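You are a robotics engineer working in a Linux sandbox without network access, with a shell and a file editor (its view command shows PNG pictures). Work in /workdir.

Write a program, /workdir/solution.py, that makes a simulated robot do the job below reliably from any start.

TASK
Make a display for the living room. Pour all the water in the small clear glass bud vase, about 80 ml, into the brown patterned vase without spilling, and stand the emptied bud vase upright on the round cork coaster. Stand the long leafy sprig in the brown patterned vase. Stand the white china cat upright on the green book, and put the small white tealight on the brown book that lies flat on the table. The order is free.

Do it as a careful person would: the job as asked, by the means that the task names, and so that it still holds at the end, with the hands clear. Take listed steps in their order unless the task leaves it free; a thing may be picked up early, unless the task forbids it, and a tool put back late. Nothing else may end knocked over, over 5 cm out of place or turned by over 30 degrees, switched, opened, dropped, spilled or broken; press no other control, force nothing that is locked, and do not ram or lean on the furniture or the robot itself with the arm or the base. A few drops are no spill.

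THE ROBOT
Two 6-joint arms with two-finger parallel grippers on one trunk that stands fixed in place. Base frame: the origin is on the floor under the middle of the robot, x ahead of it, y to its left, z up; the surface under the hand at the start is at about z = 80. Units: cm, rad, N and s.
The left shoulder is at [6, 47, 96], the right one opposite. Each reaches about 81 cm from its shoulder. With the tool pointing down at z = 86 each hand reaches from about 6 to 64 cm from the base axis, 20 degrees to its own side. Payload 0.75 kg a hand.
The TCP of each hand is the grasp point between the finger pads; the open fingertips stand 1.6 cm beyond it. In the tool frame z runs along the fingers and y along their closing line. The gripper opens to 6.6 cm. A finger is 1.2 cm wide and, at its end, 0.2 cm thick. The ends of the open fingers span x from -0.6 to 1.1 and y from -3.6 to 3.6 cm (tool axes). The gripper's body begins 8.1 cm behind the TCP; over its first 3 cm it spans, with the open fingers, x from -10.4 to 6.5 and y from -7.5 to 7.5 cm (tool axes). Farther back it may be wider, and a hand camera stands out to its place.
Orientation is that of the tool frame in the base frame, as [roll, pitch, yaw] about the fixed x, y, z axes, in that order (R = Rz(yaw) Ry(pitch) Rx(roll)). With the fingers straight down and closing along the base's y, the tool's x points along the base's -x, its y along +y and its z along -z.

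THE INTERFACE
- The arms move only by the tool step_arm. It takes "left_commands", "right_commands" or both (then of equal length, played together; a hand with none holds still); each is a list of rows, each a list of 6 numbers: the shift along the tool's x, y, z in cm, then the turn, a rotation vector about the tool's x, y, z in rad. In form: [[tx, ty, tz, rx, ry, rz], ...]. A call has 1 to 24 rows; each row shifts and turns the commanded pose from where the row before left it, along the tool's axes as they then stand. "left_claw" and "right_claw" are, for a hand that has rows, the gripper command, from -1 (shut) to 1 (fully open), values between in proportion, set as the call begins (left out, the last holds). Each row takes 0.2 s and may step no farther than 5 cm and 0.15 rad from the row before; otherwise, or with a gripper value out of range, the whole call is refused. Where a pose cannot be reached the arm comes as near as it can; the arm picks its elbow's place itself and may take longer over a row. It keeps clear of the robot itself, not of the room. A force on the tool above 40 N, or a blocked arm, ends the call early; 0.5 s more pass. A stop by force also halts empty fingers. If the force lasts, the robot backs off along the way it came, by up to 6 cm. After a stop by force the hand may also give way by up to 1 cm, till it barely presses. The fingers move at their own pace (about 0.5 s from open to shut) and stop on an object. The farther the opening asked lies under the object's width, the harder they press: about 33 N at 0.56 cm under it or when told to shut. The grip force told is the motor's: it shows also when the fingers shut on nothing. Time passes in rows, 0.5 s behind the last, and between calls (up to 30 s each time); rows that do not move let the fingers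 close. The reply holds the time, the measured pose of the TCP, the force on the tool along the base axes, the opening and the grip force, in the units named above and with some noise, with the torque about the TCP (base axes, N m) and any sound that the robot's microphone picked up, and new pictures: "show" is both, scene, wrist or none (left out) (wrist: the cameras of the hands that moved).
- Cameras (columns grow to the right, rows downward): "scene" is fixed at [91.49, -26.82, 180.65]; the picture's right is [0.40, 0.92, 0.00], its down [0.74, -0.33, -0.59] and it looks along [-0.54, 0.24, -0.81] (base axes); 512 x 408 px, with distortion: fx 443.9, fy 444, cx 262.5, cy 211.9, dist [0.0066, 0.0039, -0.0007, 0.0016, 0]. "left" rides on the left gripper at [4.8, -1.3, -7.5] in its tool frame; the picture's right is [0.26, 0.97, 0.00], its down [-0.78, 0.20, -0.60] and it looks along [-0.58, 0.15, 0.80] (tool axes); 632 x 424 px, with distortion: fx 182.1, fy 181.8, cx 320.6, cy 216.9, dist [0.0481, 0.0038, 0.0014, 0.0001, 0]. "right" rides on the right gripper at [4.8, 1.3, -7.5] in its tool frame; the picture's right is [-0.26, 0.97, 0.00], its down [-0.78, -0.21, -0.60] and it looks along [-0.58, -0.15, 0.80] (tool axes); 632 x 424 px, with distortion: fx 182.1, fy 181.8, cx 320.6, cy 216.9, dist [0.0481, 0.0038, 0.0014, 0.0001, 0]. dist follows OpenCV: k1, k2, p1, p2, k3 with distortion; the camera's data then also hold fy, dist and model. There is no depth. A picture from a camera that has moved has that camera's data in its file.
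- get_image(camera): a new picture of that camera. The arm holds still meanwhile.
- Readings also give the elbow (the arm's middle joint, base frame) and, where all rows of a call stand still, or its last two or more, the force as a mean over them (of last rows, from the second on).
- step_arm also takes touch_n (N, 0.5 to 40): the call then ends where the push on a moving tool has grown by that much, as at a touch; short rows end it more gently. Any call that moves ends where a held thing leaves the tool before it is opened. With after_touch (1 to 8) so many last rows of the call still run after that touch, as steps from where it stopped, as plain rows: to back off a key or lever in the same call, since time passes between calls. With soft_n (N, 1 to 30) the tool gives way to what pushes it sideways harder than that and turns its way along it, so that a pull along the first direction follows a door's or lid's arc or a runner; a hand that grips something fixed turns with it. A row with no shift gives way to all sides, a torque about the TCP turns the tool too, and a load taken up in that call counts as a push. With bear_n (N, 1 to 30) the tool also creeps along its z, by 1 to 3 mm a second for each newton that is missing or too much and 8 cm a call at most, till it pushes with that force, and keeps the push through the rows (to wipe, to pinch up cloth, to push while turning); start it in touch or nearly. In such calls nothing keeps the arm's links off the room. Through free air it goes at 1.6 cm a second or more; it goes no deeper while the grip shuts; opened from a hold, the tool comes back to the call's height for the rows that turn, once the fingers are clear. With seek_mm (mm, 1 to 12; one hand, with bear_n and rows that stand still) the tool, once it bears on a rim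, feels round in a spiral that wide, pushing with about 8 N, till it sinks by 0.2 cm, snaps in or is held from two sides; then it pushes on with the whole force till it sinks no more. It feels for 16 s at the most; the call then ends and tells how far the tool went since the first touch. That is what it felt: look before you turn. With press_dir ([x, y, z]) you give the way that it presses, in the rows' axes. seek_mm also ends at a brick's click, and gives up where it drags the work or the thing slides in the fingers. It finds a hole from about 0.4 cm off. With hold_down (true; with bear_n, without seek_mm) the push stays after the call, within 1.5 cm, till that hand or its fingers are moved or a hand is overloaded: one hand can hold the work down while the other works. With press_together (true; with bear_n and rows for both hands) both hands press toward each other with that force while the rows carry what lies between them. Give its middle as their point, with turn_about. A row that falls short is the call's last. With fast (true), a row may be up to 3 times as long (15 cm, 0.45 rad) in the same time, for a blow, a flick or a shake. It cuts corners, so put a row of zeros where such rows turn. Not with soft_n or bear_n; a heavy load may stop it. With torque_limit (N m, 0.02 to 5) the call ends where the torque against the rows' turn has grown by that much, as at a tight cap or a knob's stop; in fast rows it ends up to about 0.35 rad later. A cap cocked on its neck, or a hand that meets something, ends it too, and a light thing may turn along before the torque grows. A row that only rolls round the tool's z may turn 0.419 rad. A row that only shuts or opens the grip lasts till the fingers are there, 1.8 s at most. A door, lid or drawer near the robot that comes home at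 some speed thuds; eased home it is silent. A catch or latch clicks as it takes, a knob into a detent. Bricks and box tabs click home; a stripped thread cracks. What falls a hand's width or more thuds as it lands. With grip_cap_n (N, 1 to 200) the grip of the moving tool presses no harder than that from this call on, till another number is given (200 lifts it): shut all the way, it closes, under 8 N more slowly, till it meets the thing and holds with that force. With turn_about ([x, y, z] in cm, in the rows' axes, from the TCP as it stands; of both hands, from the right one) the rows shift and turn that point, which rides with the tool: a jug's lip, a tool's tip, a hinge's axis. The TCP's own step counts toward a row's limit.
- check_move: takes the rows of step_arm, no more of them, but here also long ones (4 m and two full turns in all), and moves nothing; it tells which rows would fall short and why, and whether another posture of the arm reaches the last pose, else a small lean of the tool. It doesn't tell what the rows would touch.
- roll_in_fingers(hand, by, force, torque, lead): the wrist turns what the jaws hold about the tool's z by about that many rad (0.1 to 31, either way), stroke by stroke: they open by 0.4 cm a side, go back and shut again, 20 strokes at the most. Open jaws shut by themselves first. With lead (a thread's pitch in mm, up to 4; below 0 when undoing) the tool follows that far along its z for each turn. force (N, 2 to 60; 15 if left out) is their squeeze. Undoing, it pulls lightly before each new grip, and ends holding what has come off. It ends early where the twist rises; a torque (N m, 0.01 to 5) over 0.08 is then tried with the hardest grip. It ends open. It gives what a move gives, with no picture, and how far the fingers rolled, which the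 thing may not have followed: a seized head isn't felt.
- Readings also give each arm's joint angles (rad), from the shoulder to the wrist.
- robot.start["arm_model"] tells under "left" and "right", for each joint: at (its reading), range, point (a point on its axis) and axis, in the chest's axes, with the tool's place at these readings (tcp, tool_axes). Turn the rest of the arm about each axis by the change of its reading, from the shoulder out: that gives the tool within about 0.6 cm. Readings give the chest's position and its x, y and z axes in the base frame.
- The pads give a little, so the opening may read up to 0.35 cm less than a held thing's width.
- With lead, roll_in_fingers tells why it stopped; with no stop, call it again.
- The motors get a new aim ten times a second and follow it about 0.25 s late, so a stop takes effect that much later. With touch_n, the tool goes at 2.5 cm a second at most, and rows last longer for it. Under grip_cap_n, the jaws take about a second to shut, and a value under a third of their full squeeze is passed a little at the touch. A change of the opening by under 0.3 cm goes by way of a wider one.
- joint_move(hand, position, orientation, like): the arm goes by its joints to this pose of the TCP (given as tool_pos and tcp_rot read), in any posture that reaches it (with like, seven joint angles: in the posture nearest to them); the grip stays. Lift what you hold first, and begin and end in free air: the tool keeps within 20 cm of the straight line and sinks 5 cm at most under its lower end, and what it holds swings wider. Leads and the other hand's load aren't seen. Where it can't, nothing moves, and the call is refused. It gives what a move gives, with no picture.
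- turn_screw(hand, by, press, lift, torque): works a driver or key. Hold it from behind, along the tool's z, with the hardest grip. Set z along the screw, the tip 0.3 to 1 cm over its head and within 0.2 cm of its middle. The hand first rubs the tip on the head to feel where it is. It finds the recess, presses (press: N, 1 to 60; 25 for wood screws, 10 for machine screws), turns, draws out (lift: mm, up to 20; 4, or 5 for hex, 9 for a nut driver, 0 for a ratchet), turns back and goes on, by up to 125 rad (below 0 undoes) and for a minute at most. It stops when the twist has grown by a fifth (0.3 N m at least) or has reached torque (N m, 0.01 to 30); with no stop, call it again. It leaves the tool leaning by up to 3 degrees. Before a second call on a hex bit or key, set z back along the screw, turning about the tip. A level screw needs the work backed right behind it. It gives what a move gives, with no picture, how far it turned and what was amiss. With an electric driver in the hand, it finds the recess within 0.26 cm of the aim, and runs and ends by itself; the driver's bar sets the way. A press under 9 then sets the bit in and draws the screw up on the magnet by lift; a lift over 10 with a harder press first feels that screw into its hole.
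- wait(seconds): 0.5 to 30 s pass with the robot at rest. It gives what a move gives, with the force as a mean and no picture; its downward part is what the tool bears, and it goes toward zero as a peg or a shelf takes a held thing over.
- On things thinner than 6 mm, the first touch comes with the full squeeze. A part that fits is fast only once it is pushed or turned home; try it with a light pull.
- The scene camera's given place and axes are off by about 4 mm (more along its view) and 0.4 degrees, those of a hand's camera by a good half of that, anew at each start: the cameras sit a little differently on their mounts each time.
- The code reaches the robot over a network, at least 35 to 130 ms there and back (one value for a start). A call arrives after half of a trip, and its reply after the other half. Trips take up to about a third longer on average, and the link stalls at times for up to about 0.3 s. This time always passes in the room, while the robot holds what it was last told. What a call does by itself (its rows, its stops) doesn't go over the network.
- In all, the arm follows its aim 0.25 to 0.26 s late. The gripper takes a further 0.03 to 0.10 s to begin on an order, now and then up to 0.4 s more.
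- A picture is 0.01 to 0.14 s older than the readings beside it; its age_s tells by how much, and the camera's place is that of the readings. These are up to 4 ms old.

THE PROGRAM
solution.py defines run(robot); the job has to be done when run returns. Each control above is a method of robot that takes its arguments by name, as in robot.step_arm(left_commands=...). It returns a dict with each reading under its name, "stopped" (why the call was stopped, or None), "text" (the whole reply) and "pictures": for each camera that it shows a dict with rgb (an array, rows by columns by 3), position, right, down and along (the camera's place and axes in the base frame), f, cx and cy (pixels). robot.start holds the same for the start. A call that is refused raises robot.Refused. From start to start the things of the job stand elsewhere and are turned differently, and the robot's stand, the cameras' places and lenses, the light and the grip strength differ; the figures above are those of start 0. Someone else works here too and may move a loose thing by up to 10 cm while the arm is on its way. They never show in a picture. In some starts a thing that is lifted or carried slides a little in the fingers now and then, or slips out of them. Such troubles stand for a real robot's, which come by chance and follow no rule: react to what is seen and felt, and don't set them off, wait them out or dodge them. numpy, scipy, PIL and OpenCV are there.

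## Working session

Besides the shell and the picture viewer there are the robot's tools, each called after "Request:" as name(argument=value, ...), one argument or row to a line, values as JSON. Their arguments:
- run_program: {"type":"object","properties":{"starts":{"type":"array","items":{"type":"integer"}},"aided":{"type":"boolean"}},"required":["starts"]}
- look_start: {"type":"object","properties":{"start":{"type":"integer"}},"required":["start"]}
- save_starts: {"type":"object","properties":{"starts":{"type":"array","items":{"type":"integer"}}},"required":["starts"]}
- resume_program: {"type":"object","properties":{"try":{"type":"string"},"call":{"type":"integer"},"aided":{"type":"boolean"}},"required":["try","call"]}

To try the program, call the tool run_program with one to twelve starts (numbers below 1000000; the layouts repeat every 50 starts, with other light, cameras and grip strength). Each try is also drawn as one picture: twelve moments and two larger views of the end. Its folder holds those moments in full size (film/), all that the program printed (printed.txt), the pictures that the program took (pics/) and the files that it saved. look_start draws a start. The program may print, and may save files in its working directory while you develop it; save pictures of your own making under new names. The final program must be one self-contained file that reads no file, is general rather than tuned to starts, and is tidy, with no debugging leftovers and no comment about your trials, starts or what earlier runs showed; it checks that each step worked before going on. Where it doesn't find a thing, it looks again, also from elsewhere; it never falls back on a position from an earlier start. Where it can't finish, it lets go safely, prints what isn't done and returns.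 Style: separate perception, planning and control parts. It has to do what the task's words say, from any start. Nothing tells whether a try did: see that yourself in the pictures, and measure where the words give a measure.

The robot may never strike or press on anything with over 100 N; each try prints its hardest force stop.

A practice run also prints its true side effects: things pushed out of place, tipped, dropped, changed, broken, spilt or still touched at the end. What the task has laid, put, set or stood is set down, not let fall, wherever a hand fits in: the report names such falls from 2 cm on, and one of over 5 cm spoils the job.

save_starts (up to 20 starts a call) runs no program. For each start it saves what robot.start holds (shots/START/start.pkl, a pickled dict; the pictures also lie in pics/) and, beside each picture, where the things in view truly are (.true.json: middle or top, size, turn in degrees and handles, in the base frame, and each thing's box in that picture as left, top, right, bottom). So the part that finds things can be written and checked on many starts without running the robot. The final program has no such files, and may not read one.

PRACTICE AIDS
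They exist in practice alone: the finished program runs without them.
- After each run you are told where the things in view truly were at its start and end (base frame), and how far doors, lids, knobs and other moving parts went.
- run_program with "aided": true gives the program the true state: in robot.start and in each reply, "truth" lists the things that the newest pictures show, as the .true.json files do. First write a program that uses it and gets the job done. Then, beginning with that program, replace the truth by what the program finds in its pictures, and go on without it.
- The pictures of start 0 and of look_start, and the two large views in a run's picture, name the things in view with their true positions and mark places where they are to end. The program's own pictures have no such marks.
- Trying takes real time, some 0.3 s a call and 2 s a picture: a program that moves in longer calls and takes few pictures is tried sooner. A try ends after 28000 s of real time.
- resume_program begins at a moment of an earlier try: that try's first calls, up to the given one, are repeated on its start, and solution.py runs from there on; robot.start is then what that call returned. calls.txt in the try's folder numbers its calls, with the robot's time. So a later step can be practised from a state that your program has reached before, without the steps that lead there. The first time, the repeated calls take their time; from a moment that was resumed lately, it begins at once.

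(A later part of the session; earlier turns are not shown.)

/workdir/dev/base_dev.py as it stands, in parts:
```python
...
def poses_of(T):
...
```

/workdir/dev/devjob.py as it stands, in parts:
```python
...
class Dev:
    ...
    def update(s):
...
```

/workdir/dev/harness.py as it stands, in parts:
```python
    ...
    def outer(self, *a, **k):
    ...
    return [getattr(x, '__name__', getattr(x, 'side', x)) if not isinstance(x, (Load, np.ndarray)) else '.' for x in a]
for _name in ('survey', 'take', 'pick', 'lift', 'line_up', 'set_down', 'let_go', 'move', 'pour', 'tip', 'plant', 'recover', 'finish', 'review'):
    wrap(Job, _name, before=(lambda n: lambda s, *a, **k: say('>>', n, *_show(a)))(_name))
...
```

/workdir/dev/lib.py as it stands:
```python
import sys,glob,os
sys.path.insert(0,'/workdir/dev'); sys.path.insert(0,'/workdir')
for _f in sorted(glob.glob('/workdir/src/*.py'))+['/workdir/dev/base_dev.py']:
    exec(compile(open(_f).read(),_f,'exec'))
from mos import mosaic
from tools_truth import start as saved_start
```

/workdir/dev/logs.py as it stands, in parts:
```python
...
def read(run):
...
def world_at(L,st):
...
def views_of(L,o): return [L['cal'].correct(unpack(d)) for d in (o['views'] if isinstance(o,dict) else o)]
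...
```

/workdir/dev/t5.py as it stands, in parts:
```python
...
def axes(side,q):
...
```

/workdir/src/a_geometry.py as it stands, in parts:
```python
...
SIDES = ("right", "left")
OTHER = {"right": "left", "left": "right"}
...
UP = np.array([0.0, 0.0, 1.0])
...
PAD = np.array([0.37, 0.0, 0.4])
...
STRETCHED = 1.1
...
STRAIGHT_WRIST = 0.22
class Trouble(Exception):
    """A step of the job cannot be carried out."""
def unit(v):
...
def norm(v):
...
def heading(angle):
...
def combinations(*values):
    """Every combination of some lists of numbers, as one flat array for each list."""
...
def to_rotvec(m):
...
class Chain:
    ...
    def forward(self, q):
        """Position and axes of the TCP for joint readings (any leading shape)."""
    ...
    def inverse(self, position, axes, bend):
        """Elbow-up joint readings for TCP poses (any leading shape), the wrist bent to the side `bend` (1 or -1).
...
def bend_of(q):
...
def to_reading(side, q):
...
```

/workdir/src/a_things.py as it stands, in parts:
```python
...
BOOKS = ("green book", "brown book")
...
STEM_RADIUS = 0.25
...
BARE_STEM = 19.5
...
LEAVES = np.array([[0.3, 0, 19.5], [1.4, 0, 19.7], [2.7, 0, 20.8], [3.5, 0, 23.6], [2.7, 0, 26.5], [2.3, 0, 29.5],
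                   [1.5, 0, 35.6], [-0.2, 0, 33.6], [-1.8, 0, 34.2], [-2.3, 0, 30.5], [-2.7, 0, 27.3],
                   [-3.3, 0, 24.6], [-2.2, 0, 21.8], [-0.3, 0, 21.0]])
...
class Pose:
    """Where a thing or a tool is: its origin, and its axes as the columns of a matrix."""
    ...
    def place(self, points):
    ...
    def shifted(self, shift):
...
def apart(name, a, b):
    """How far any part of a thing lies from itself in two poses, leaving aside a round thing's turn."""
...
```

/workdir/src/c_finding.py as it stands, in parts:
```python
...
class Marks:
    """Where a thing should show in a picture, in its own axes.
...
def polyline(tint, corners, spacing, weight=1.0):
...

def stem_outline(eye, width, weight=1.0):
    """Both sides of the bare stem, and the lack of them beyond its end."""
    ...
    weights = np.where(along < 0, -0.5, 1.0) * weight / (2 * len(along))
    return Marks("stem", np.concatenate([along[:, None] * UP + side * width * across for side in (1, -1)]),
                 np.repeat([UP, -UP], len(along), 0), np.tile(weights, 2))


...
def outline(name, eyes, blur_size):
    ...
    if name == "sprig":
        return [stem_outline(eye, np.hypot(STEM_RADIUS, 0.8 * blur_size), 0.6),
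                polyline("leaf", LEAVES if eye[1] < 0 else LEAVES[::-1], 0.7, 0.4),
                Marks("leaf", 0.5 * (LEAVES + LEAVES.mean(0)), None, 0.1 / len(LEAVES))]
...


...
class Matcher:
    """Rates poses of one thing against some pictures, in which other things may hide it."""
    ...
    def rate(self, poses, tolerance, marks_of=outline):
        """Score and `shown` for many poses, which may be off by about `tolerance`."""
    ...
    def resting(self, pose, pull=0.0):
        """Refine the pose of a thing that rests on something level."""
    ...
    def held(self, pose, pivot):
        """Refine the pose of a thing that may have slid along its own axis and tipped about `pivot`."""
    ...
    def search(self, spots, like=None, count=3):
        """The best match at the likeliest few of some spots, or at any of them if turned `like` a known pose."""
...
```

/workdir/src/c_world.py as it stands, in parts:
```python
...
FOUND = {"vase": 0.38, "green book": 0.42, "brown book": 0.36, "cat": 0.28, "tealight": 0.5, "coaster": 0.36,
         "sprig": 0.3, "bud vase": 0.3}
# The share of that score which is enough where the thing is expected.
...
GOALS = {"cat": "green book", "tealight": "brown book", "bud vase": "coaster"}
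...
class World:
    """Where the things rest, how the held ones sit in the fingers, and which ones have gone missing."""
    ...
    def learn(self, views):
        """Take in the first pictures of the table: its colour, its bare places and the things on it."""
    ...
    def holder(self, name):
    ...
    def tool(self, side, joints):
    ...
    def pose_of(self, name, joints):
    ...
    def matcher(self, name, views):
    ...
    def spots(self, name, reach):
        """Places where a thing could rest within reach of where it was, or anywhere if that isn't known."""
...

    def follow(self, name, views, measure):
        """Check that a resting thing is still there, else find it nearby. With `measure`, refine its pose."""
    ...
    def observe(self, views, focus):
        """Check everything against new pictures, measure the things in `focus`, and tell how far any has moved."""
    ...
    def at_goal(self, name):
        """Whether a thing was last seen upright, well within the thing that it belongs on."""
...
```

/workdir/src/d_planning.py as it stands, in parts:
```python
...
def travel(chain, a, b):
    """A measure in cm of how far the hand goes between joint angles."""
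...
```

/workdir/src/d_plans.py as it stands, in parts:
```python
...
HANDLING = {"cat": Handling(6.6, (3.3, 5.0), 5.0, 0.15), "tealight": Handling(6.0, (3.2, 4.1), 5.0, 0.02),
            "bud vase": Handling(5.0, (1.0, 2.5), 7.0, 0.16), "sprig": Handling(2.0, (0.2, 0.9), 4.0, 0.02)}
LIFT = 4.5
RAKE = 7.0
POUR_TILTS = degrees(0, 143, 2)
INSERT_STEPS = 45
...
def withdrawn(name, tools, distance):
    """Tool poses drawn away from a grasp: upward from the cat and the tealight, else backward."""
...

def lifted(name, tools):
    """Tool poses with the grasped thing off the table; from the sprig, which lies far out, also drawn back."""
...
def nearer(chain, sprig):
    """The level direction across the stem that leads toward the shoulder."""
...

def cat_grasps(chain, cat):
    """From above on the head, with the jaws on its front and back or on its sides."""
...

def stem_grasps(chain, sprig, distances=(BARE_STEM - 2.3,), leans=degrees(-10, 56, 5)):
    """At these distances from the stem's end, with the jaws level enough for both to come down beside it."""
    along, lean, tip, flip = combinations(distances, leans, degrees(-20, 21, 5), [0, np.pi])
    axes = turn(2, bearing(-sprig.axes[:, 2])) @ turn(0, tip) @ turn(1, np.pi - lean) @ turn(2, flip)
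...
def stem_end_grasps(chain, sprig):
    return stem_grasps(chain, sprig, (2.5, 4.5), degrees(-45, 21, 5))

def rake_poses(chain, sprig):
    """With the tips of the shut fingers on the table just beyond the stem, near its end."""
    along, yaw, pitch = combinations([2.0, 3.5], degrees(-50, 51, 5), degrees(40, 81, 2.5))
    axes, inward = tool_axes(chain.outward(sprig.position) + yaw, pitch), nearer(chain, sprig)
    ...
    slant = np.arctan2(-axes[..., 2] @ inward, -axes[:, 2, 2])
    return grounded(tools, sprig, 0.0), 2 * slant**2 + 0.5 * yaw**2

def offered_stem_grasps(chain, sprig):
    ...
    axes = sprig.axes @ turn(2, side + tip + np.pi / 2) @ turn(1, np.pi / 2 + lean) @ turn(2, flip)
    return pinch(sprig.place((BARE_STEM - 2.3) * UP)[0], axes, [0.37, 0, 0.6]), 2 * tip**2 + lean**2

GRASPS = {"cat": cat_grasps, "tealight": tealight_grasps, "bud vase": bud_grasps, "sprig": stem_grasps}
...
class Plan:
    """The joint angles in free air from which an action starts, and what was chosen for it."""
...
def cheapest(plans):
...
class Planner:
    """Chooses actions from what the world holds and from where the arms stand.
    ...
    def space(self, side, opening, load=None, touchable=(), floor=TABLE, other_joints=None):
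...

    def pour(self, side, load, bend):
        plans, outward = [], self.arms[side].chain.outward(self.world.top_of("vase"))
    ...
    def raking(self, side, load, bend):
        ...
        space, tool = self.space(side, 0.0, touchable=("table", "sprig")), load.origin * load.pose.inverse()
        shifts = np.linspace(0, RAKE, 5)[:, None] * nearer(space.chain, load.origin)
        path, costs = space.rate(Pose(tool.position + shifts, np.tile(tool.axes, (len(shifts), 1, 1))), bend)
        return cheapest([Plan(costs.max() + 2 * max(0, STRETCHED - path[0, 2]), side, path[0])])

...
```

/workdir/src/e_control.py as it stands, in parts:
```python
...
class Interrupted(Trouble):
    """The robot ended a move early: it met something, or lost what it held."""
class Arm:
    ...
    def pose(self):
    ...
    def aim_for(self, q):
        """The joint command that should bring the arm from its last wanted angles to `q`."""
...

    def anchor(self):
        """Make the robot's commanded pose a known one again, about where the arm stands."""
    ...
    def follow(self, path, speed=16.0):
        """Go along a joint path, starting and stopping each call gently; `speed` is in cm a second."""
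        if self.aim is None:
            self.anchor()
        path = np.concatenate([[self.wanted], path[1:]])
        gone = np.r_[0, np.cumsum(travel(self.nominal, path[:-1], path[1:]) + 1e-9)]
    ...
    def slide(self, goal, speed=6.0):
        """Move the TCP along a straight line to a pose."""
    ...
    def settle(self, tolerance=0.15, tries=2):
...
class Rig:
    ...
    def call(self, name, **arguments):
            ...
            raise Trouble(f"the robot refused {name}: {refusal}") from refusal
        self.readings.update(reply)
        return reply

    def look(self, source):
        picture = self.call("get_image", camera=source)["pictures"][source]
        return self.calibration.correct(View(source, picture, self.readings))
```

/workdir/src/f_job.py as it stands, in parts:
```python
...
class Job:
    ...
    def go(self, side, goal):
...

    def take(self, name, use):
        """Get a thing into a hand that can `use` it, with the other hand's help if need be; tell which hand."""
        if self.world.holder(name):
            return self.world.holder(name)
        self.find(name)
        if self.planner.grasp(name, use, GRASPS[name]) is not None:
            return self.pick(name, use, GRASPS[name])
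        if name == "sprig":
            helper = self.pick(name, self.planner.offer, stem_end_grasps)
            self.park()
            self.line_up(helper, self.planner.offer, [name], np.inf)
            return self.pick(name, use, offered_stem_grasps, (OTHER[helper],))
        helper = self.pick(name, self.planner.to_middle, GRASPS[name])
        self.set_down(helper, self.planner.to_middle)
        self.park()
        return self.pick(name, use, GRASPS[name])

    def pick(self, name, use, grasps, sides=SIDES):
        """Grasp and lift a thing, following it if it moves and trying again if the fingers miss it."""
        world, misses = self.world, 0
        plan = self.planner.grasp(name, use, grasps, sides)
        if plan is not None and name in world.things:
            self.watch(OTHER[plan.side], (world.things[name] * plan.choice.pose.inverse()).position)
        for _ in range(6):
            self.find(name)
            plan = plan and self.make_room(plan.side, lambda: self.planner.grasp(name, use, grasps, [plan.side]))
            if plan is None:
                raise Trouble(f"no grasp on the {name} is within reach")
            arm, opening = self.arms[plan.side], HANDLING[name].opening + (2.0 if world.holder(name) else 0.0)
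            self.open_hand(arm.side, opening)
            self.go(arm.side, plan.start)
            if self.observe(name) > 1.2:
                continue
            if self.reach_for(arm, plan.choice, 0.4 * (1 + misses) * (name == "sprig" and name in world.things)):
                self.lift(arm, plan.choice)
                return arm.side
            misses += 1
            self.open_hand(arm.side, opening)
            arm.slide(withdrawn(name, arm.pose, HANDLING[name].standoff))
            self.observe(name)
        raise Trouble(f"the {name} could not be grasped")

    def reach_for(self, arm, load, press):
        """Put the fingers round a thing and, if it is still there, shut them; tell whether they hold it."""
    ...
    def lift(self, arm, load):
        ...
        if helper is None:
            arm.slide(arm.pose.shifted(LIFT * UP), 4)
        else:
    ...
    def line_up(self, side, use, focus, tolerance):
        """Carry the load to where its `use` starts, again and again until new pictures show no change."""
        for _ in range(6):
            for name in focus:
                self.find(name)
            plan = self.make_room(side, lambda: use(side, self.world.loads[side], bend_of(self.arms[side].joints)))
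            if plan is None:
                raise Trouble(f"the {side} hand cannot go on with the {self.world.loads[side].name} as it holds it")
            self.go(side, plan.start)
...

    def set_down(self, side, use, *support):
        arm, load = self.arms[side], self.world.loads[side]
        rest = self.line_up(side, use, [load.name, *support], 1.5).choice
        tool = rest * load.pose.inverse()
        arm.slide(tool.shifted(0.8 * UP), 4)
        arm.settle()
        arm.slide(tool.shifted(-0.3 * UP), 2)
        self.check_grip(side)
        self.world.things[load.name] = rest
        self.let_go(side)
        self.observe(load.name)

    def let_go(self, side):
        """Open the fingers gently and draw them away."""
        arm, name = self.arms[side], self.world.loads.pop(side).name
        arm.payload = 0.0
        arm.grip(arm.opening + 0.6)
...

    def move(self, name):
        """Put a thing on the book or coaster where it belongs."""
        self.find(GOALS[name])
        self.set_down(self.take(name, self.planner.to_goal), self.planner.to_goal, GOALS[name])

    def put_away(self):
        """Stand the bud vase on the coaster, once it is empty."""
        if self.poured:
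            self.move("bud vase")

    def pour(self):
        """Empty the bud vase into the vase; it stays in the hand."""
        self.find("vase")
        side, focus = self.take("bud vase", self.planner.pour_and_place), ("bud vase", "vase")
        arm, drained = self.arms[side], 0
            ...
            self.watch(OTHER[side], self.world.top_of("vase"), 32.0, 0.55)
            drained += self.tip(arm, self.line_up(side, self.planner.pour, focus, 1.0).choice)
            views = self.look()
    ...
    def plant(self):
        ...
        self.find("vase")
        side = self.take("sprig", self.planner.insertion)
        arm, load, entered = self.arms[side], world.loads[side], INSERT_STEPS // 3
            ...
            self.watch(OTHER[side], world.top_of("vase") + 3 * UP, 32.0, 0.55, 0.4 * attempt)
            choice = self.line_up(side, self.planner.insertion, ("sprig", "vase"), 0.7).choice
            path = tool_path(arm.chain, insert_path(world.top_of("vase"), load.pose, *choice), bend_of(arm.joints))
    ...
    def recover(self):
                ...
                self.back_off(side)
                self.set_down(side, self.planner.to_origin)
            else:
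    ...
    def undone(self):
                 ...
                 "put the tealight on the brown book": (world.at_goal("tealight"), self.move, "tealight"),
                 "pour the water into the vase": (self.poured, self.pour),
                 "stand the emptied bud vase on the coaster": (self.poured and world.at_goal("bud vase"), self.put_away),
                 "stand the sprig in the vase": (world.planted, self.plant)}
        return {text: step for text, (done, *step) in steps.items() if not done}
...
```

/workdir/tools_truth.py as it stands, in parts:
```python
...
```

View /workdir/view/a.png

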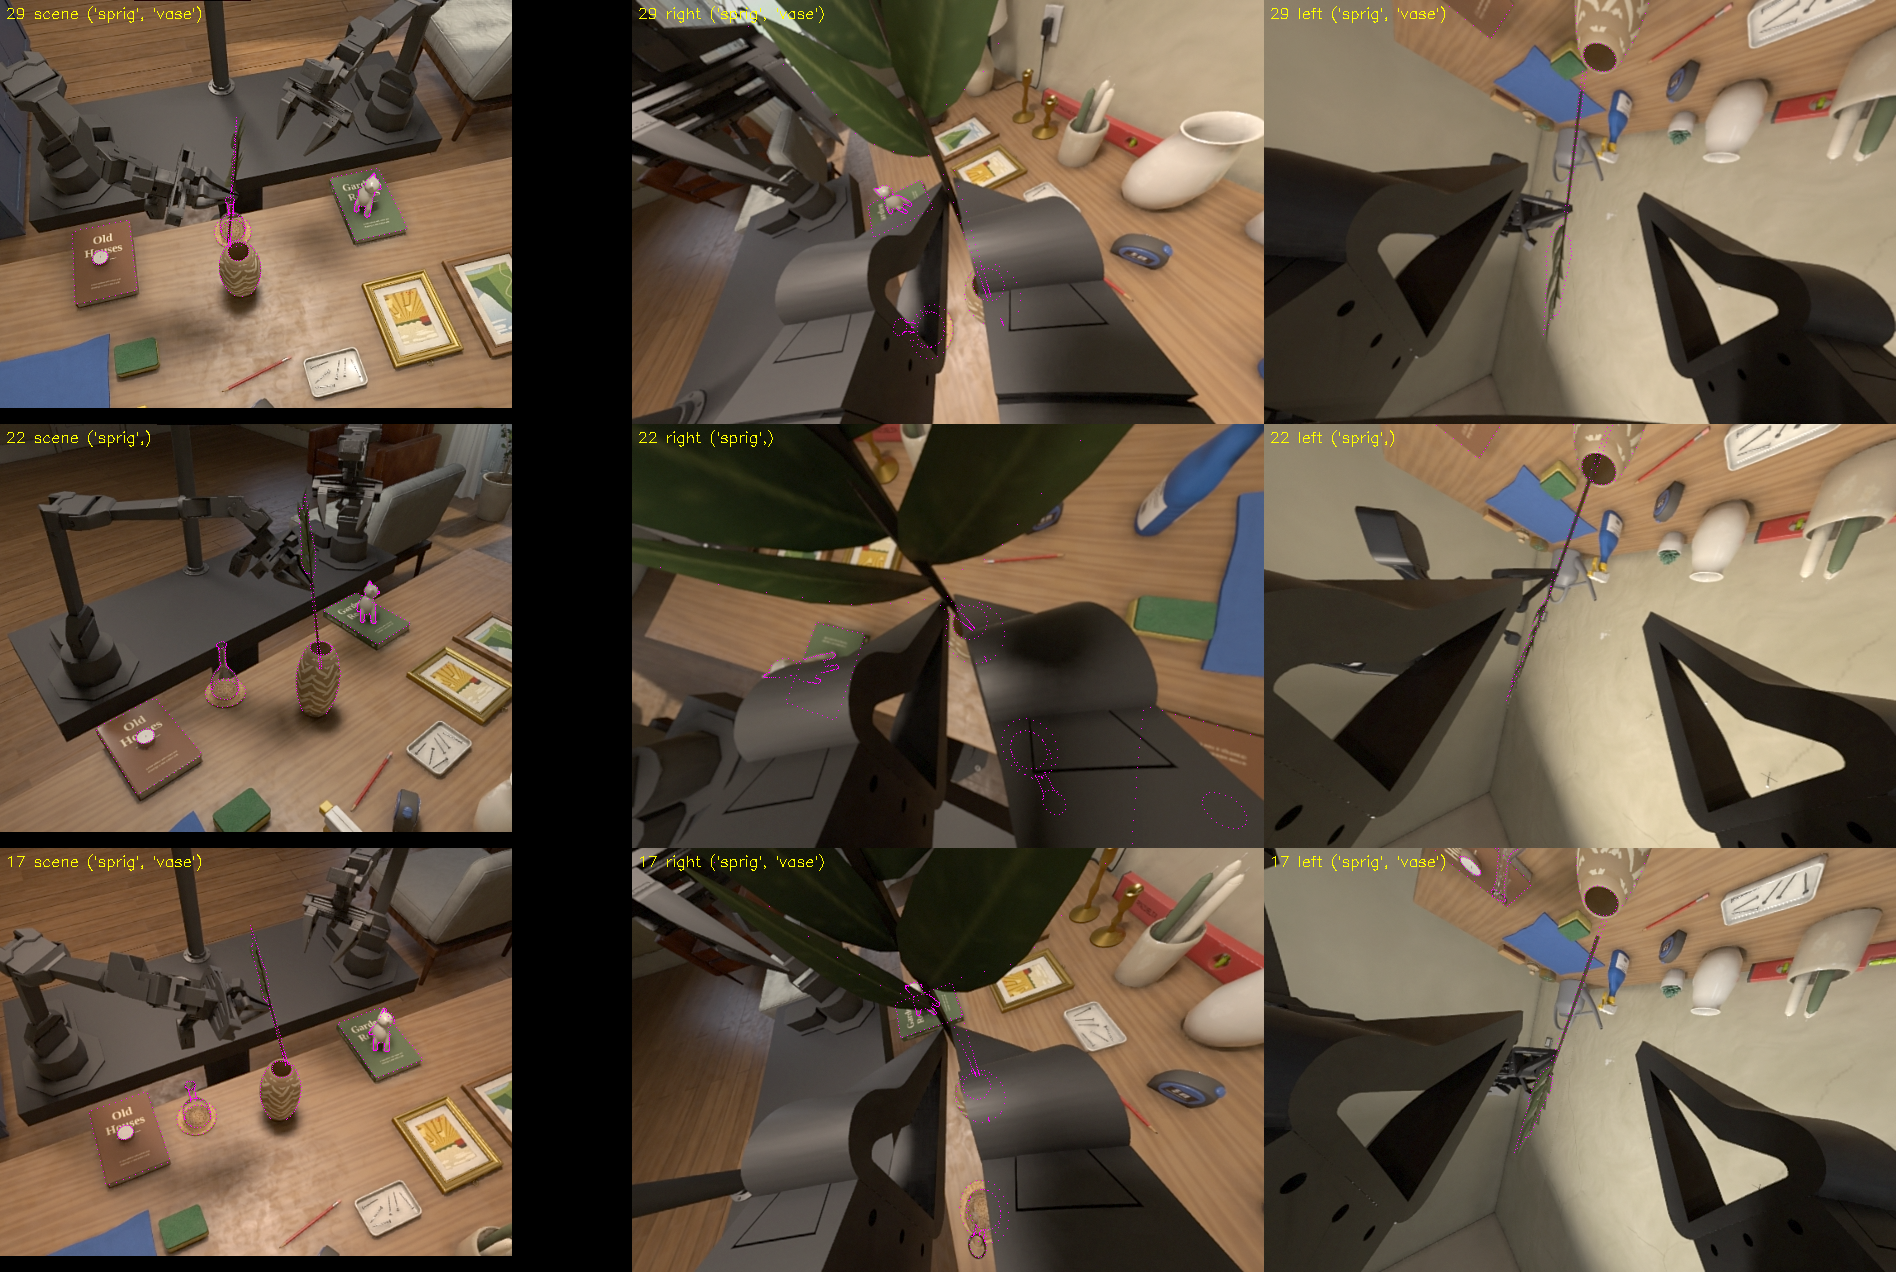

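```bash
cd /workdir/dev; export OMP_NUM_THREADS=1 OPENBLAS_NUM_THREADS=1; cat > q6.py <<'E'
# sprig: variants; present against wrong
from logs import *
import lib,glob
G=lib.__dict__
def mk(face,wl,ws=0.6):
    def f(name,eyes,blur_size):
        eye=eyes.mean(0); to=eye-LEAVES.mean(0); k=min(1,2*abs(unit(to)[1]))*min(1,norm(to)/20)**2 if face else 1
        out=[stem_outline(eye, np.hypot(STEM_RADIUS, 0.8 * blur_size), ws),polyline("leaf", LEAVES if eye[1] < 0 else LEAVES[::-1], 0.7, 0.4*k),Marks("leaf", 0.5 * (LEAVES + LEAVES.mean(0)), None, 0.1*k / len(LEAVES))]
        if wl: s=stem_outline(eye,STEM_RADIUS,wl); out.append(replace(s,tint=None))
        return out
    return f
V={'now':mk(0,0),'face':mk(1,0),'face+l':mk(1,0.25,0.45)}
rng=np.random.default_rng(0); rows={}
rate0=Matcher.rate
for run in sys.argv[1:]:
    L=read(run)
    for k,o in enumerate(L['obs']):
        if o['focus'][:1] in (('search',),('leaves',)) or 'sprig' not in o['focus'] or k>40: continue
        w=world_at(L,o['after']); vs=views_of(L,o); held=w.holder('sprig'); p=w.pose_of('sprig',vs[-1].joints); m=w.matcher('sprig',vs)
        q=p.shifted(4*heading(np.array(rng.uniform(0,6.3)))) if held else p.shifted([rng.choice([-4,4]),0,0])
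        for name,f in V.items():
            Matcher.rate=lambda s,poses,tol,marks_of=f: rate0(s,poses,tol,f if marks_of is not gist else gist)
            fit=(lambda x:m.held(x,x.position+w.tool(held,vs[-1].joints).place(PAD)[0]-p.position)) if held else (lambda x:m.resting(x,0.08))
            here=fit(p); aw=fit(q)
            rows.setdefault(('rest' if not held else 'up' if p.axes[2,2]>.7 else 'level',name),[]).append((here.score,aw.score if apart('sprig',aw.pose,p)>2 else np.nan,norm(here.pose.position-p.position),here.shown))
for k,v in sorted(rows.items()): v=np.array(v); print(k,len(v),'present',np.percentile(v[:,0],[0,10,50]),'wrong',np.nanpercentile(v[:,1],[50,90,100]),'end moved',np.percentile(v[:,2],[50,100]),'shown',np.percentile(v[:,3],[0,50]))
E
(python3 q6.py 012_start{0,2,3,5,7,10} > /tmp/o1 2>&1 &  python3 q6.py 012_start{13,19,24,28,32,36} > /tmp/o2 2>&1; wait); cat /tmp/o1 /tmp/o2
```

```text
('level', 'face') 14 present [0.3  0.32 0.37] wrong [0.21 0.34 0.36] end moved [0.07 0.17] shown [0.47 0.82]
('level', 'face+l') 14 present [0.35 0.37 0.44] wrong [0.24 0.4  0.46] end moved [0.07 0.4 ] shown [0.52 0.88]
('level', 'now') 14 present [0.31 0.33 0.37] wrong [0.22 0.3  0.36] end moved [0.03 0.16] shown [0.5  0.82]
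('rest', 'face') 19 present [0.42 0.43 0.45] wrong [0.03 0.04 0.04] end moved [0.  0.3] shown [0.59 0.84]
('rest', 'face+l') 19 present [0.49 0.5  0.52] wrong [0.04 0.08 0.09] end moved [0.05 0.22] shown [0.66 0.94]
('rest', 'now') 19 present [0.41 0.42 0.45] wrong [0.03 0.04 0.05] end moved [0.  0.3] shown [0.59 0.85]
('up', 'face') 12 present [0.27 0.27 0.32] wrong [0.1  0.18 0.19] end moved [0.09 0.37] shown [0.69 1.03]
('up', 'face+l') 12 present [0.32 0.35 0.38] wrong [0.11 0.23 0.23] end moved [0.15 0.35] shown [0.75 1.1 ]
('up', 'now') 12 present [0.25 0.26 0.32] wrong [0.11 0.19 0.19] end moved [0.04 0.3 ] shown [1.07 1.29]
('level', 'face') 8 present [0.3  0.31 0.36] wrong [0.14 0.22 0.24] end moved [0.06 0.18] shown [0.55 0.73]
('level', 'face+l') 8 present [0.38 0.38 0.41] wrong [0.17 0.22 0.25] end moved [0.1  0.32] shown [0.63 0.81]
('level', 'now') 8 present [0.32 0.33 0.34] wrong [0.14 0.23 0.25] end moved [0.03 0.12] shown [0.68 0.8 ]
('rest', 'face') 22 present [0.37 0.37 0.44] wrong [0.02 0.05 0.07] end moved [0.04 0.23] shown [0.63 0.8 ]
('rest', 'face+l') 22 present [0.42 0.43 0.52] wrong [0.06 0.07 0.09] end moved [0.07 0.26] shown [0.69 0.88]
('rest', 'now') 22 present [0.38 0.39 0.43] wrong [0.02 0.05 0.07] end moved [0.01 0.18] shown [0.63 0.84]
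('up', 'face') 13 present [0.22 0.23 0.27] wrong [0.13 0.16 0.24] end moved [0.09 0.65] shown [0.54 0.92]
('up', 'face+l') 13 present [0.31 0.31 0.37] wrong [0.15 0.24 0.26] end moved [0.18 0.83] shown [0.61 1.01]
('up', 'now') 13 present [0.21 0.23 0.28] wrong [0.13 0.16 0.24] end moved [0.   0.18] shown [0.88 1.19]
```

```bash
cd /workdir; python3 - <<'E'
def edit(p,*pairs):
    s=open(p).read()
    for a,b in pairs:
        if isinstance(a,tuple):
            i=s.index(a[0]); j=s.index(a[1],i); s=s[:i]+b+s[j:]
        else:
            assert s.count(a)==1,(s.count(a),a); s=s.replace(a,b)
    open(p,'w').write(s)
open('dev/ed.py','w').write('''def edit(p,*pairs):
    p='/workdir/'+p; s=open(p).read()
    for a,b in pairs:
        if isinstance(a,tuple):
            i=s.index(a[0]); j=s.index(a[1],i) if a[1] else len(s); s=s[:i]+b+s[j:]
        else:
            assert s.count(a)==1,(s.count(a),a); s=s.replace(a,b)
    open(p,'w').write(s)
''')
edit('src/c_finding.py',
('''        return [stem_outline(eye, np.hypot(STEM_RADIUS, 0.8 * blur_size), 0.6),
''','''        return [stem_outline("stem", eye, np.hypot(STEM_RADIUS, 0.8 * blur_size), 0.45),
                stem_outline(None, eye, STEM_RADIUS, 0.25),
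'''),
('def stem_outline(eye, width, weight=1.0):','def stem_outline(tint, eye, width, weight=1.0):'),
('    return Marks("stem", np.concatenate([along','    return Marks(tint, np.concatenate([along'))
edit('src/c_world.py',('"sprig": 0.3,','"sprig": 0.34,'))
edit('src/d_plans.py',
('''def stem_grasps(chain, sprig, distances=(BARE_STEM - 2.3,), leans=degrees(-10, 56, 5)):''','''def stem_grasps(chain, sprig, distances=(UNDER_LEAVES,), leans=degrees(-10, 56, 5), tips=degrees(-20, 21, 5)):'''),
('combinations(distances, leans, degrees(-20, 21, 5), [0, np.pi])','combinations(distances, leans, tips, [0, np.pi])'),
('(2.5, 4.5), degrees(-45, 21, 5))','(2.5, 4.5), degrees(-45, 21, 5), degrees(-15, 16, 5))'),
('sprig.place((BARE_STEM - 2.3) * UP)[0]','sprig.place(UNDER_LEAVES * UP)[0]'),
('RAKE = 7.0\n','UNDER_LEAVES = BARE_STEM - 2.3\n'),
('just beyond the stem, near its end."""','just beyond the stem."""'),
('combinations([2.0, 3.5], degrees(-50, 51, 5)','combinations([2.0, 3.5, UNDER_LEAVES], degrees(-50, 51, 5)'),
('2 * slant**2 + 0.5 * yaw**2','2 * slant**2 + 0.5 * yaw**2 + 0.1 * along'),
('def cat_grasps','''def raked(chain, sprig, tool, shares=1.0):
    """Tool poses on the way that swings the cut end of the sprig about its leaves, some 7 cm nearer."""
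    lever = norm((tool.position - anchor("sprig", sprig))[:2]) / LEAVES[:, 2].mean()
    shifts = np.multiply.outer(7.0 * lever * np.asarray(shares), nearer(chain, sprig))
    return Pose(tool.position + shifts, np.broadcast_to(tool.axes, shifts.shape + (3,)))


def cat_grasps'''),
(('''        shifts = np.linspace(0, RAKE''','''        return cheapest([Plan(costs.max() + 2'''),'''        path, costs = space.rate(raked(space.chain, load.origin, tool, np.linspace(0, 1, 5)), bend)
'''))
edit('src/e_control.py',
(('    def anchor(self):','    def follow(self'),'''    def command(self, aim):
        """Go to a joint command close by, so that the robot's commanded pose is a known one again."""
        position, axes = self.nominal.forward(aim)
        reply = self.rig.call("joint_move", hand=self.side, position=position.tolist(), like=to_reading(self.side, aim),
                              orientation=Rotation.from_matrix(axes).as_euler("xyz").tolist())
        if reply["stopped"]:
            raise Interrupted(f"the {self.side} arm was stopped: {reply['stopped']}")
        self.aim = aim

    def anchor(self):
        """After a stop, start anew from where the arm stands."""
        if self.aim is None:
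            self.wanted, self.direction, self.trim = self.joints, np.zeros(6), np.zeros(6)
            self.command(self.aim_for(self.wanted))

    def step(self, aims, **options):
        """Step through joint commands; tell why the robot stopped short, if it did."""
        rows = []
        for aim in aims:
            (start, start_axes), (end, end_axes) = self.nominal.forward(self.aim), self.nominal.forward(aim)
            pieces = 1 + int(max(norm(end - start) / 4.8, norm(to_rotvec(start_axes.T @ end_axes)) / 0.145))
            for q in np.linspace(self.aim, aim, pieces + 1)[1:]:
                end, end_axes = self.nominal.forward(q)
                rows.append(np.r_[start_axes.T @ (end - start), to_rotvec(start_axes.T @ end_axes)].tolist())
                start, start_axes = end, end_axes
            self.aim = aim
        for first in range(0, len(rows), 24):
            reply = self.rig.call("step_arm", **{self.side + "_commands": rows[first:first + 24]}, **options)
            if reply["stopped"] or "out of reach" in reply["text"]:
                return reply["stopped"] or "out of reach"
        return "it has strayed from its path" if np.abs(self.joints - self.aim).max() > 0.25 else None

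    def send(self, aims, **options):
        """Step through joint commands, going on after a stop that a stretched arm or a straight wrist accounts for."""
        aims = np.array(aims)
        for _ in range(3):
            stop = self.step(aims, **options)
            if stop is None:
                return
            self.aim = None
            aims = aims[travel(self.nominal, aims, self.joints).argmin():]
            if "out of reach" in stop and abs(self.joints[4]) < STRAIGHT_WRIST:
                aims = aims[np.argmax(np.r_[np.abs(aims[:-1, 4]) > STRAIGHT_WRIST, True]):]
            elif "force" not in stop or min(q[2] for q in self.rig.joints.values()) > STRETCHED:
                break
            self.command(aims[0])
        self.aim = None
        raise Interrupted(f"the {self.side} arm was stopped: {stop}")

'''),
('''        if self.aim is None:
            self.anchor()
        path = np.concatenate([[self.wanted]''','''        self.anchor()
        path = np.concatenate([[self.wanted]'''),
('''        if self.aim is None:
            self.anchor()
        path = tool_line''','''        self.anchor()
        path = tool_line'''),
('''        if self.aim is None:
            self.anchor()
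        claw''','''        self.anchor()
        claw'''),
('''        self.readings.update(reply)
''','''        self.readings.update(reply)
        if reply.get("stopped"):
            for arm in self.arms.values():
                arm.aim = None
'''))
edit('src/f_job.py',
(('    def take(self','    def reach_for'),'''    def take(self, name, use):
        """Get a thing into a hand that can `use` it, with the other hand's help if need be; tell which hand."""
        if self.world.holder(name):
            return self.world.holder(name)
        for _ in range(3):
            self.find(name)
            if self.planner.grasp(name, use, GRASPS[name]) is not None:
                return self.pick(name, use, GRASPS[name])
            if name != "sprig":
                self.set_down(self.pick(name, Planner.to_middle, GRASPS[name]), Planner.to_middle)
            elif self.planner.grasp(name, Planner.offer, stem_end_grasps) is not None:
                return self.hand_over(self.pick(name, Planner.offer, stem_end_grasps), use)
            else:
                self.rake()
            self.park()
        raise Trouble(f"the {name} could not be brought within reach")

    def hand_over(self, helper, use):
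        """Pass the sprig, held at its end, to the other hand; tell which that is."""
        self.park()
        self.line_up(helper, Planner.offer, ["sprig"], np.inf)
        return self.pick("sprig", use, offered_stem_grasps, [OTHER[helper]])

    def rake(self):
        """Draw the stem of a sprig that lies too far out nearer, with the tips of the shut fingers."""
        arm = self.choose_arm("sprig", Planner.raking, rake_poses)
        grasp = self.approach(arm, "sprig", Planner.raking, rake_poses, 0.0)
        tool = self.tool_for(grasp).shifted(-0.5 * UP)
        arm.slide(tool, 4)
        arm.slide(raked(arm.chain, self.world.things["sprig"], tool), 4)
        arm.slide(lifted("sprig", arm.pose))
        self.observe("sprig")

    def choose_arm(self, name, use, grasps, sides=SIDES):
        """The arm that has the best grasp on a thing; the other one is set to watch it."""
        plan = self.planner.grasp(name, use, grasps, sides)
        if plan is None:
            raise Trouble(f"no grasp on the {name} is within reach")
        self.watch(OTHER[plan.side], self.tool_for(plan.choice).position)
        return self.arms[plan.side]

    def tool_for(self, grasp):
        return self.world.pose_of(grasp.name, self.rig.joints) * grasp.pose.inverse()

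    def approach(self, arm, name, use, grasps, opening):
        """Bring a hand to where a grasp starts, following the thing if it moves meanwhile; give that grasp."""
        for _ in range(5):
            self.find(name)
            plan = self.make_room(arm.side, lambda: self.planner.grasp(name, use, grasps, [arm.side]))
            if plan is None:
                raise Trouble(f"no grasp on the {name} is within reach")
            self.open_hand(arm.side, opening)
            self.go(arm.side, plan.start)
            if self.observe(name) <= 1.2:
                return plan.choice
        raise Trouble(f"the pictures of the {name} do not settle")

    def pick(self, name, use, grasps, sides=SIDES):
        """Grasp and lift a thing, trying again if the fingers miss it; tell which hand holds it."""
        arm, offered = self.choose_arm(name, use, grasps, sides), self.world.holder(name) is not None
        opening = HANDLING[name].opening + 2.0 * offered
        for misses in range(3):
            grasp = self.approach(arm, name, use, grasps, opening)
            if self.reach_for(arm, grasp, 0.4 * (1 + misses) if name == "sprig" and not offered else 0.0):
                self.lift(arm, grasp)
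                return arm.side
            self.open_hand(arm.side, opening)
            arm.slide(withdrawn(name, arm.pose, HANDLING[name].standoff))
            self.observe(name)
        raise Trouble(f"the {name} could not be grasped")

'''),
(('    def reach_for','    def lift'),'''    def reach_for(self, arm, grasp, press):
        """Put the fingers round a thing and, if it is still there, shut them; tell whether they hold it."""
        arm.slide(withdrawn(grasp.name, self.tool_for(grasp), 1.3))
        arm.settle()
        if self.observe(grasp.name) > 1.0:
            return False
        arm.slide(self.tool_for(grasp).shifted(-press * UP), 3)
        arm.grip(0, rows=6)
        return self.holds(arm.side, grasp.name)

'''),
('arm.slide(arm.pose.shifted(LIFT * UP), 4)','arm.slide(lifted(name, arm.pose), 4)'),
('lambda: use(side, self.world.loads[side], bend_of(self.arms[side].joints)))','lambda: use(self.planner, side, load, bend_of(self.arms[side].joints)))'),
('''again until new pictures show no change."""
''','''again until new pictures show no change."""
        load = self.world.loads[side]
'''),
('with the {self.world.loads[side].name} as it holds it','with the {load.name} as it holds it'),
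(('    def set_down','    def let_go'),'''    def set_down(self, side, use, *support):
        """Lower the load onto where it is to rest, with a last look just above that, and let it go."""
        arm, load = self.arms[side], self.world.loads[side]
        for _ in range(2):
            rest = self.line_up(side, use, [load.name, *support], 1.5).choice
            arm.slide((rest * load.pose.inverse()).shifted(0.8 * UP), 4)
            arm.settle()
            if self.observe(load.name, *support) < 1.2:
                break
        arm.slide((rest * load.pose.inverse()).shifted(-0.3 * UP), 2)
        self.check_grip(side)
        self.world.things[load.name] = rest
        self.let_go(side)
        self.observe(load.name)

'''),
(('    def move(self','    def pour(self'),'''    def move(self, name):
        """Put a thing on the book or coaster where it belongs, unless it is found there."""
        self.find(GOALS[name])
        self.find(name)
        if not self.world.at_goal(name):
            self.set_down(self.take(name, Planner.to_goal), Planner.to_goal, GOALS[name])

    def empty_bud_vase(self):
        if not self.poured:
            self.pour()
        self.move("bud vase")

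'''),
('self.take("bud vase", self.planner.pour_and_place)','self.take("bud vase", Planner.pour_and_place)'),
('self.line_up(side, self.planner.pour,','self.line_up(side, Planner.pour,'),
('self.take("sprig", self.planner.insertion)','self.take("sprig", Planner.insertion)'),
('self.line_up(side, self.planner.insertion,','self.line_up(side, Planner.insertion,'),
('self.set_down(side, self.planner.to_origin)','self.set_down(side, Planner.to_origin)'),
('''                 "pour the water into the vase": (self.poured, self.pour),
                 "stand the emptied bud vase on the coaster": (self.poured and world.at_goal("bud vase"), self.put_away),
''','''                 "empty the bud vase into the vase and stand it on the coaster":
                     (self.poured and world.at_goal("bud vase"), self.empty_bud_vase),
'''))
edit('dev/harness.py',("'take', 'pick',","'take', 'pick', 'rake',"))
E
cd dev; export OMP_NUM_THREADS=1 OPENBLAS_NUM_THREADS=1; cat > l1.py <<'E'
# the survey's search again, from logs: score of the find and of the best wrong place
from logs import *
for run in sys.argv[1:]:
    L=read(run); vs=views_of(L,L['survey']); w=World(L['cal']); t=time.process_time(); w.learn(vs); t=time.process_time()-t; T=poses_of({NAMES.get(a,a):x for a,x in L['truth0'].items()}); out=[]
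    for n in FOUND:
        if n in w.missing: out.append(f'{n} MISSING'); continue
        m=w.matcher(n,vs); p=w.things[n]; sp=w.spots(n,np.inf); bad=m.search(sp[norm((sp-anchor(n,p))[:,:2])>(14 if n in BOOKS+('sprig',) else 6)])
        out.append(f'{n[:4]} {m.resting(p).score:.2f}/{bad.score if apart(n,bad.pose,p)>3 else -1:.2f} e{norm((p.position-T[n].position)[:2]):.1f}')
    print(run[4:],f'{t:.0f}s',' '.join(out),flush=True)
E
(python3 l1.py 012_start{0,2,3,5,7,10} > /tmp/o1 2>&1 &  python3 l1.py 012_start{13,19,24,28,32,36} > /tmp/o2 2>&1; wait); cat /tmp/o1 /tmp/o2
```

```text
start0 33s vase 0.64/0.09 e0.3 gree 0.63/0.26 e0.6 brow 0.53/0.25 e0.3 cat 0.53/0.13 e0.6 teal 0.73/0.51 e0.3 coas 0.65/0.15 e0.2 spri 0.58/0.22 e0.3 bud  0.44/0.12 e0.3
start2 33s vase 0.68/0.08 e0.5 gree 0.67/0.43 e0.6 brow 0.55/0.26 e0.3 cat 0.55/0.15 e0.8 teal 0.74/0.54 e0.5 coas 0.67/-1.00 e0.3 spri 0.60/0.22 e0.6 bud  0.43/0.13 e0.3
start3 31s vase 0.64/0.05 e0.3 gree 0.66/0.45 e0.3 brow 0.53/0.24 e0.4 cat 0.53/0.14 e0.2 teal 0.70/0.51 e0.3 coas 0.68/-1.00 e0.3 spri 0.59/0.22 e0.3 bud  0.42/0.13 e0.4
start5 32s vase 0.65/0.09 e0.8 gree 0.62/0.45 e1.0 brow 0.53/0.25 e0.8 cat 0.53/0.13 e0.9 teal 0.72/0.53 e0.7 coas 0.62/-1.00 e0.8 spri 0.58/0.22 e0.7 bud  0.41/0.12 e0.7
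start7 31s vase 0.65/0.10 e0.3 gree 0.67/0.46 e0.1 brow 0.53/0.24 e0.4 cat 0.52/0.15 e0.4 teal 0.73/0.52 e0.3 coas 0.66/0.19 e0.3 spri 0.58/0.20 e0.1 bud  0.42/0.13 e0.2
start10 31s vase 0.65/0.08 e0.6 gree 0.65/0.46 e0.6 brow 0.53/0.20 e0.3 cat MISSING teal 0.69/0.55 e0.6 coas 0.67/0.17 e0.6 spri 0.58/0.22 e0.6 bud  0.43/0.13 e0.6
start13 33s vase 0.66/0.09 e0.4 gree 0.66/0.48 e0.3 brow 0.54/0.20 e0.4 cat 0.57/0.18 e0.7 teal 0.73/0.55 e0.4 coas 0.66/0.33 e0.4 spri 0.60/0.23 e0.5 bud  0.43/0.12 e0.7
start19 32s vase 0.67/0.10 e0.2 gree 0.67/0.43 e0.3 brow 0.54/0.25 e0.2 cat 0.56/0.16 e0.3 teal 0.74/0.53 e0.2 coas 0.66/0.19 e0.2 spri 0.58/0.21 e0.2 bud  0.41/0.11 e0.1
start24 30s vase 0.69/0.07 e0.1 gree 0.66/0.44 e0.3 brow 0.52/0.25 e0.2 cat 0.53/0.16 e0.3 teal 0.73/0.53 e0.1 coas 0.67/0.19 e0.2 spri 0.59/0.23 e0.3 bud  0.44/0.15 e0.3
start28 32s vase 0.68/0.09 e0.4 gree 0.66/0.21 e0.3 brow 0.53/0.25 e0.6 cat 0.51/0.17 e0.4 teal 0.73/0.53 e0.4 coas 0.66/0.15 e0.4 spri 0.57/0.23 e0.3 bud  0.43/0.12 e0.4
start32 31s vase 0.66/0.08 e0.6 gree 0.67/0.19 e0.8 brow 0.54/0.22 e0.6 cat 0.56/0.13 e0.8 teal 0.71/0.52 e0.6 coas 0.65/0.17 e0.6 spri 0.60/0.23 e0.8 bud  0.44/0.11 e0.5
start36 32s vase 0.64/0.06 e0.3 gree 0.66/0.45 e0.2 brow 0.56/0.23 e0.3 cat MISSING teal 0.73/0.54 e0.3 coas 0.66/0.18 e0.4 spri 0.59/0.23 e0.3 bud  0.39/0.12 e0.5
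```

```bash
cd /workdir && wc -l src/*.py && ls dev && ls && cat dev/mk.sh
```

```text
   164 src/a_geometry.py
   113 src/a_things.py
   277 src/b_camera.py
   307 src/c_finding.py
   173 src/c_world.py
   226 src/d_planning.py
   344 src/d_plans.py
   183 src/e_control.py
   451 src/f_job.py
  2238 total
ba.py
base_dev.py
c1.py
c10.py
c2.py
c3.py
c4.py
c5.py
c6.py
c7.py
c8.py
c9.py
cache.json
cache.py
cal5_3.pkl
cal5_9.pkl
camlib.py
cat1.py
cat2.py
catdata.pkl
cl.py
cr.py
data.py
devjob.py
dv.py
ed.py
exp1.py
exp2.py
exp3.py
exp4.py
exp5.py
exp6.py
exp7.py
f1.py
f2.py
fake.py
fdbg.py
fr1.py
g1.py
g2.py
h1.py
h2.py
harness.py
kin.py
l1.py
lib.py
logs.py
mk.sh
mkcache.py
mos.py
mv.py
p1.py
p2.py
p3.py
p4.py
p5.py
p6.py
pts0.pkl
pts2.pkl
pts3.pkl
pts5.pkl
q1.py
q2.py
q3.py
q4.py
q5.py
q6.py
ref0.pkl
ref2.pkl
ref3.pkl
ref5.pkl
ref9.pkl
reg.py
reg0.pkl
reg2.pkl
reg3.pkl
reg5.pkl
regb0.pkl
regb2.pkl
regb3.pkl
regb5.pkl
s1.py
show.py
sol_exp3.py
t1.py
t2.py
t3.py
t4.py
t5.py
t6.py
t7.py
t8.py
th0.pkl
th2.pkl
th3.pkl
th5.pkl
tr.py
trb0.pkl
trb2.pkl
trb3.pkl
trb5.pkl
trb9.pkl
trk0.pkl
trk2.pkl
trk3.pkl
trk5.pkl
trk9.pkl
v1.py
v2.py
v3.py
v4.py
w1.py
__pycache__
dev
pics
runs
shots
solution.py
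src
src_old1
src_old2
src_old3
start0
tools_truth.py
view
#!/bin/bash
cd /workdir; cat $(LC_ALL=C ls src/*.py) "$@" > solution.py; python3 -m py_compile solution.py
```

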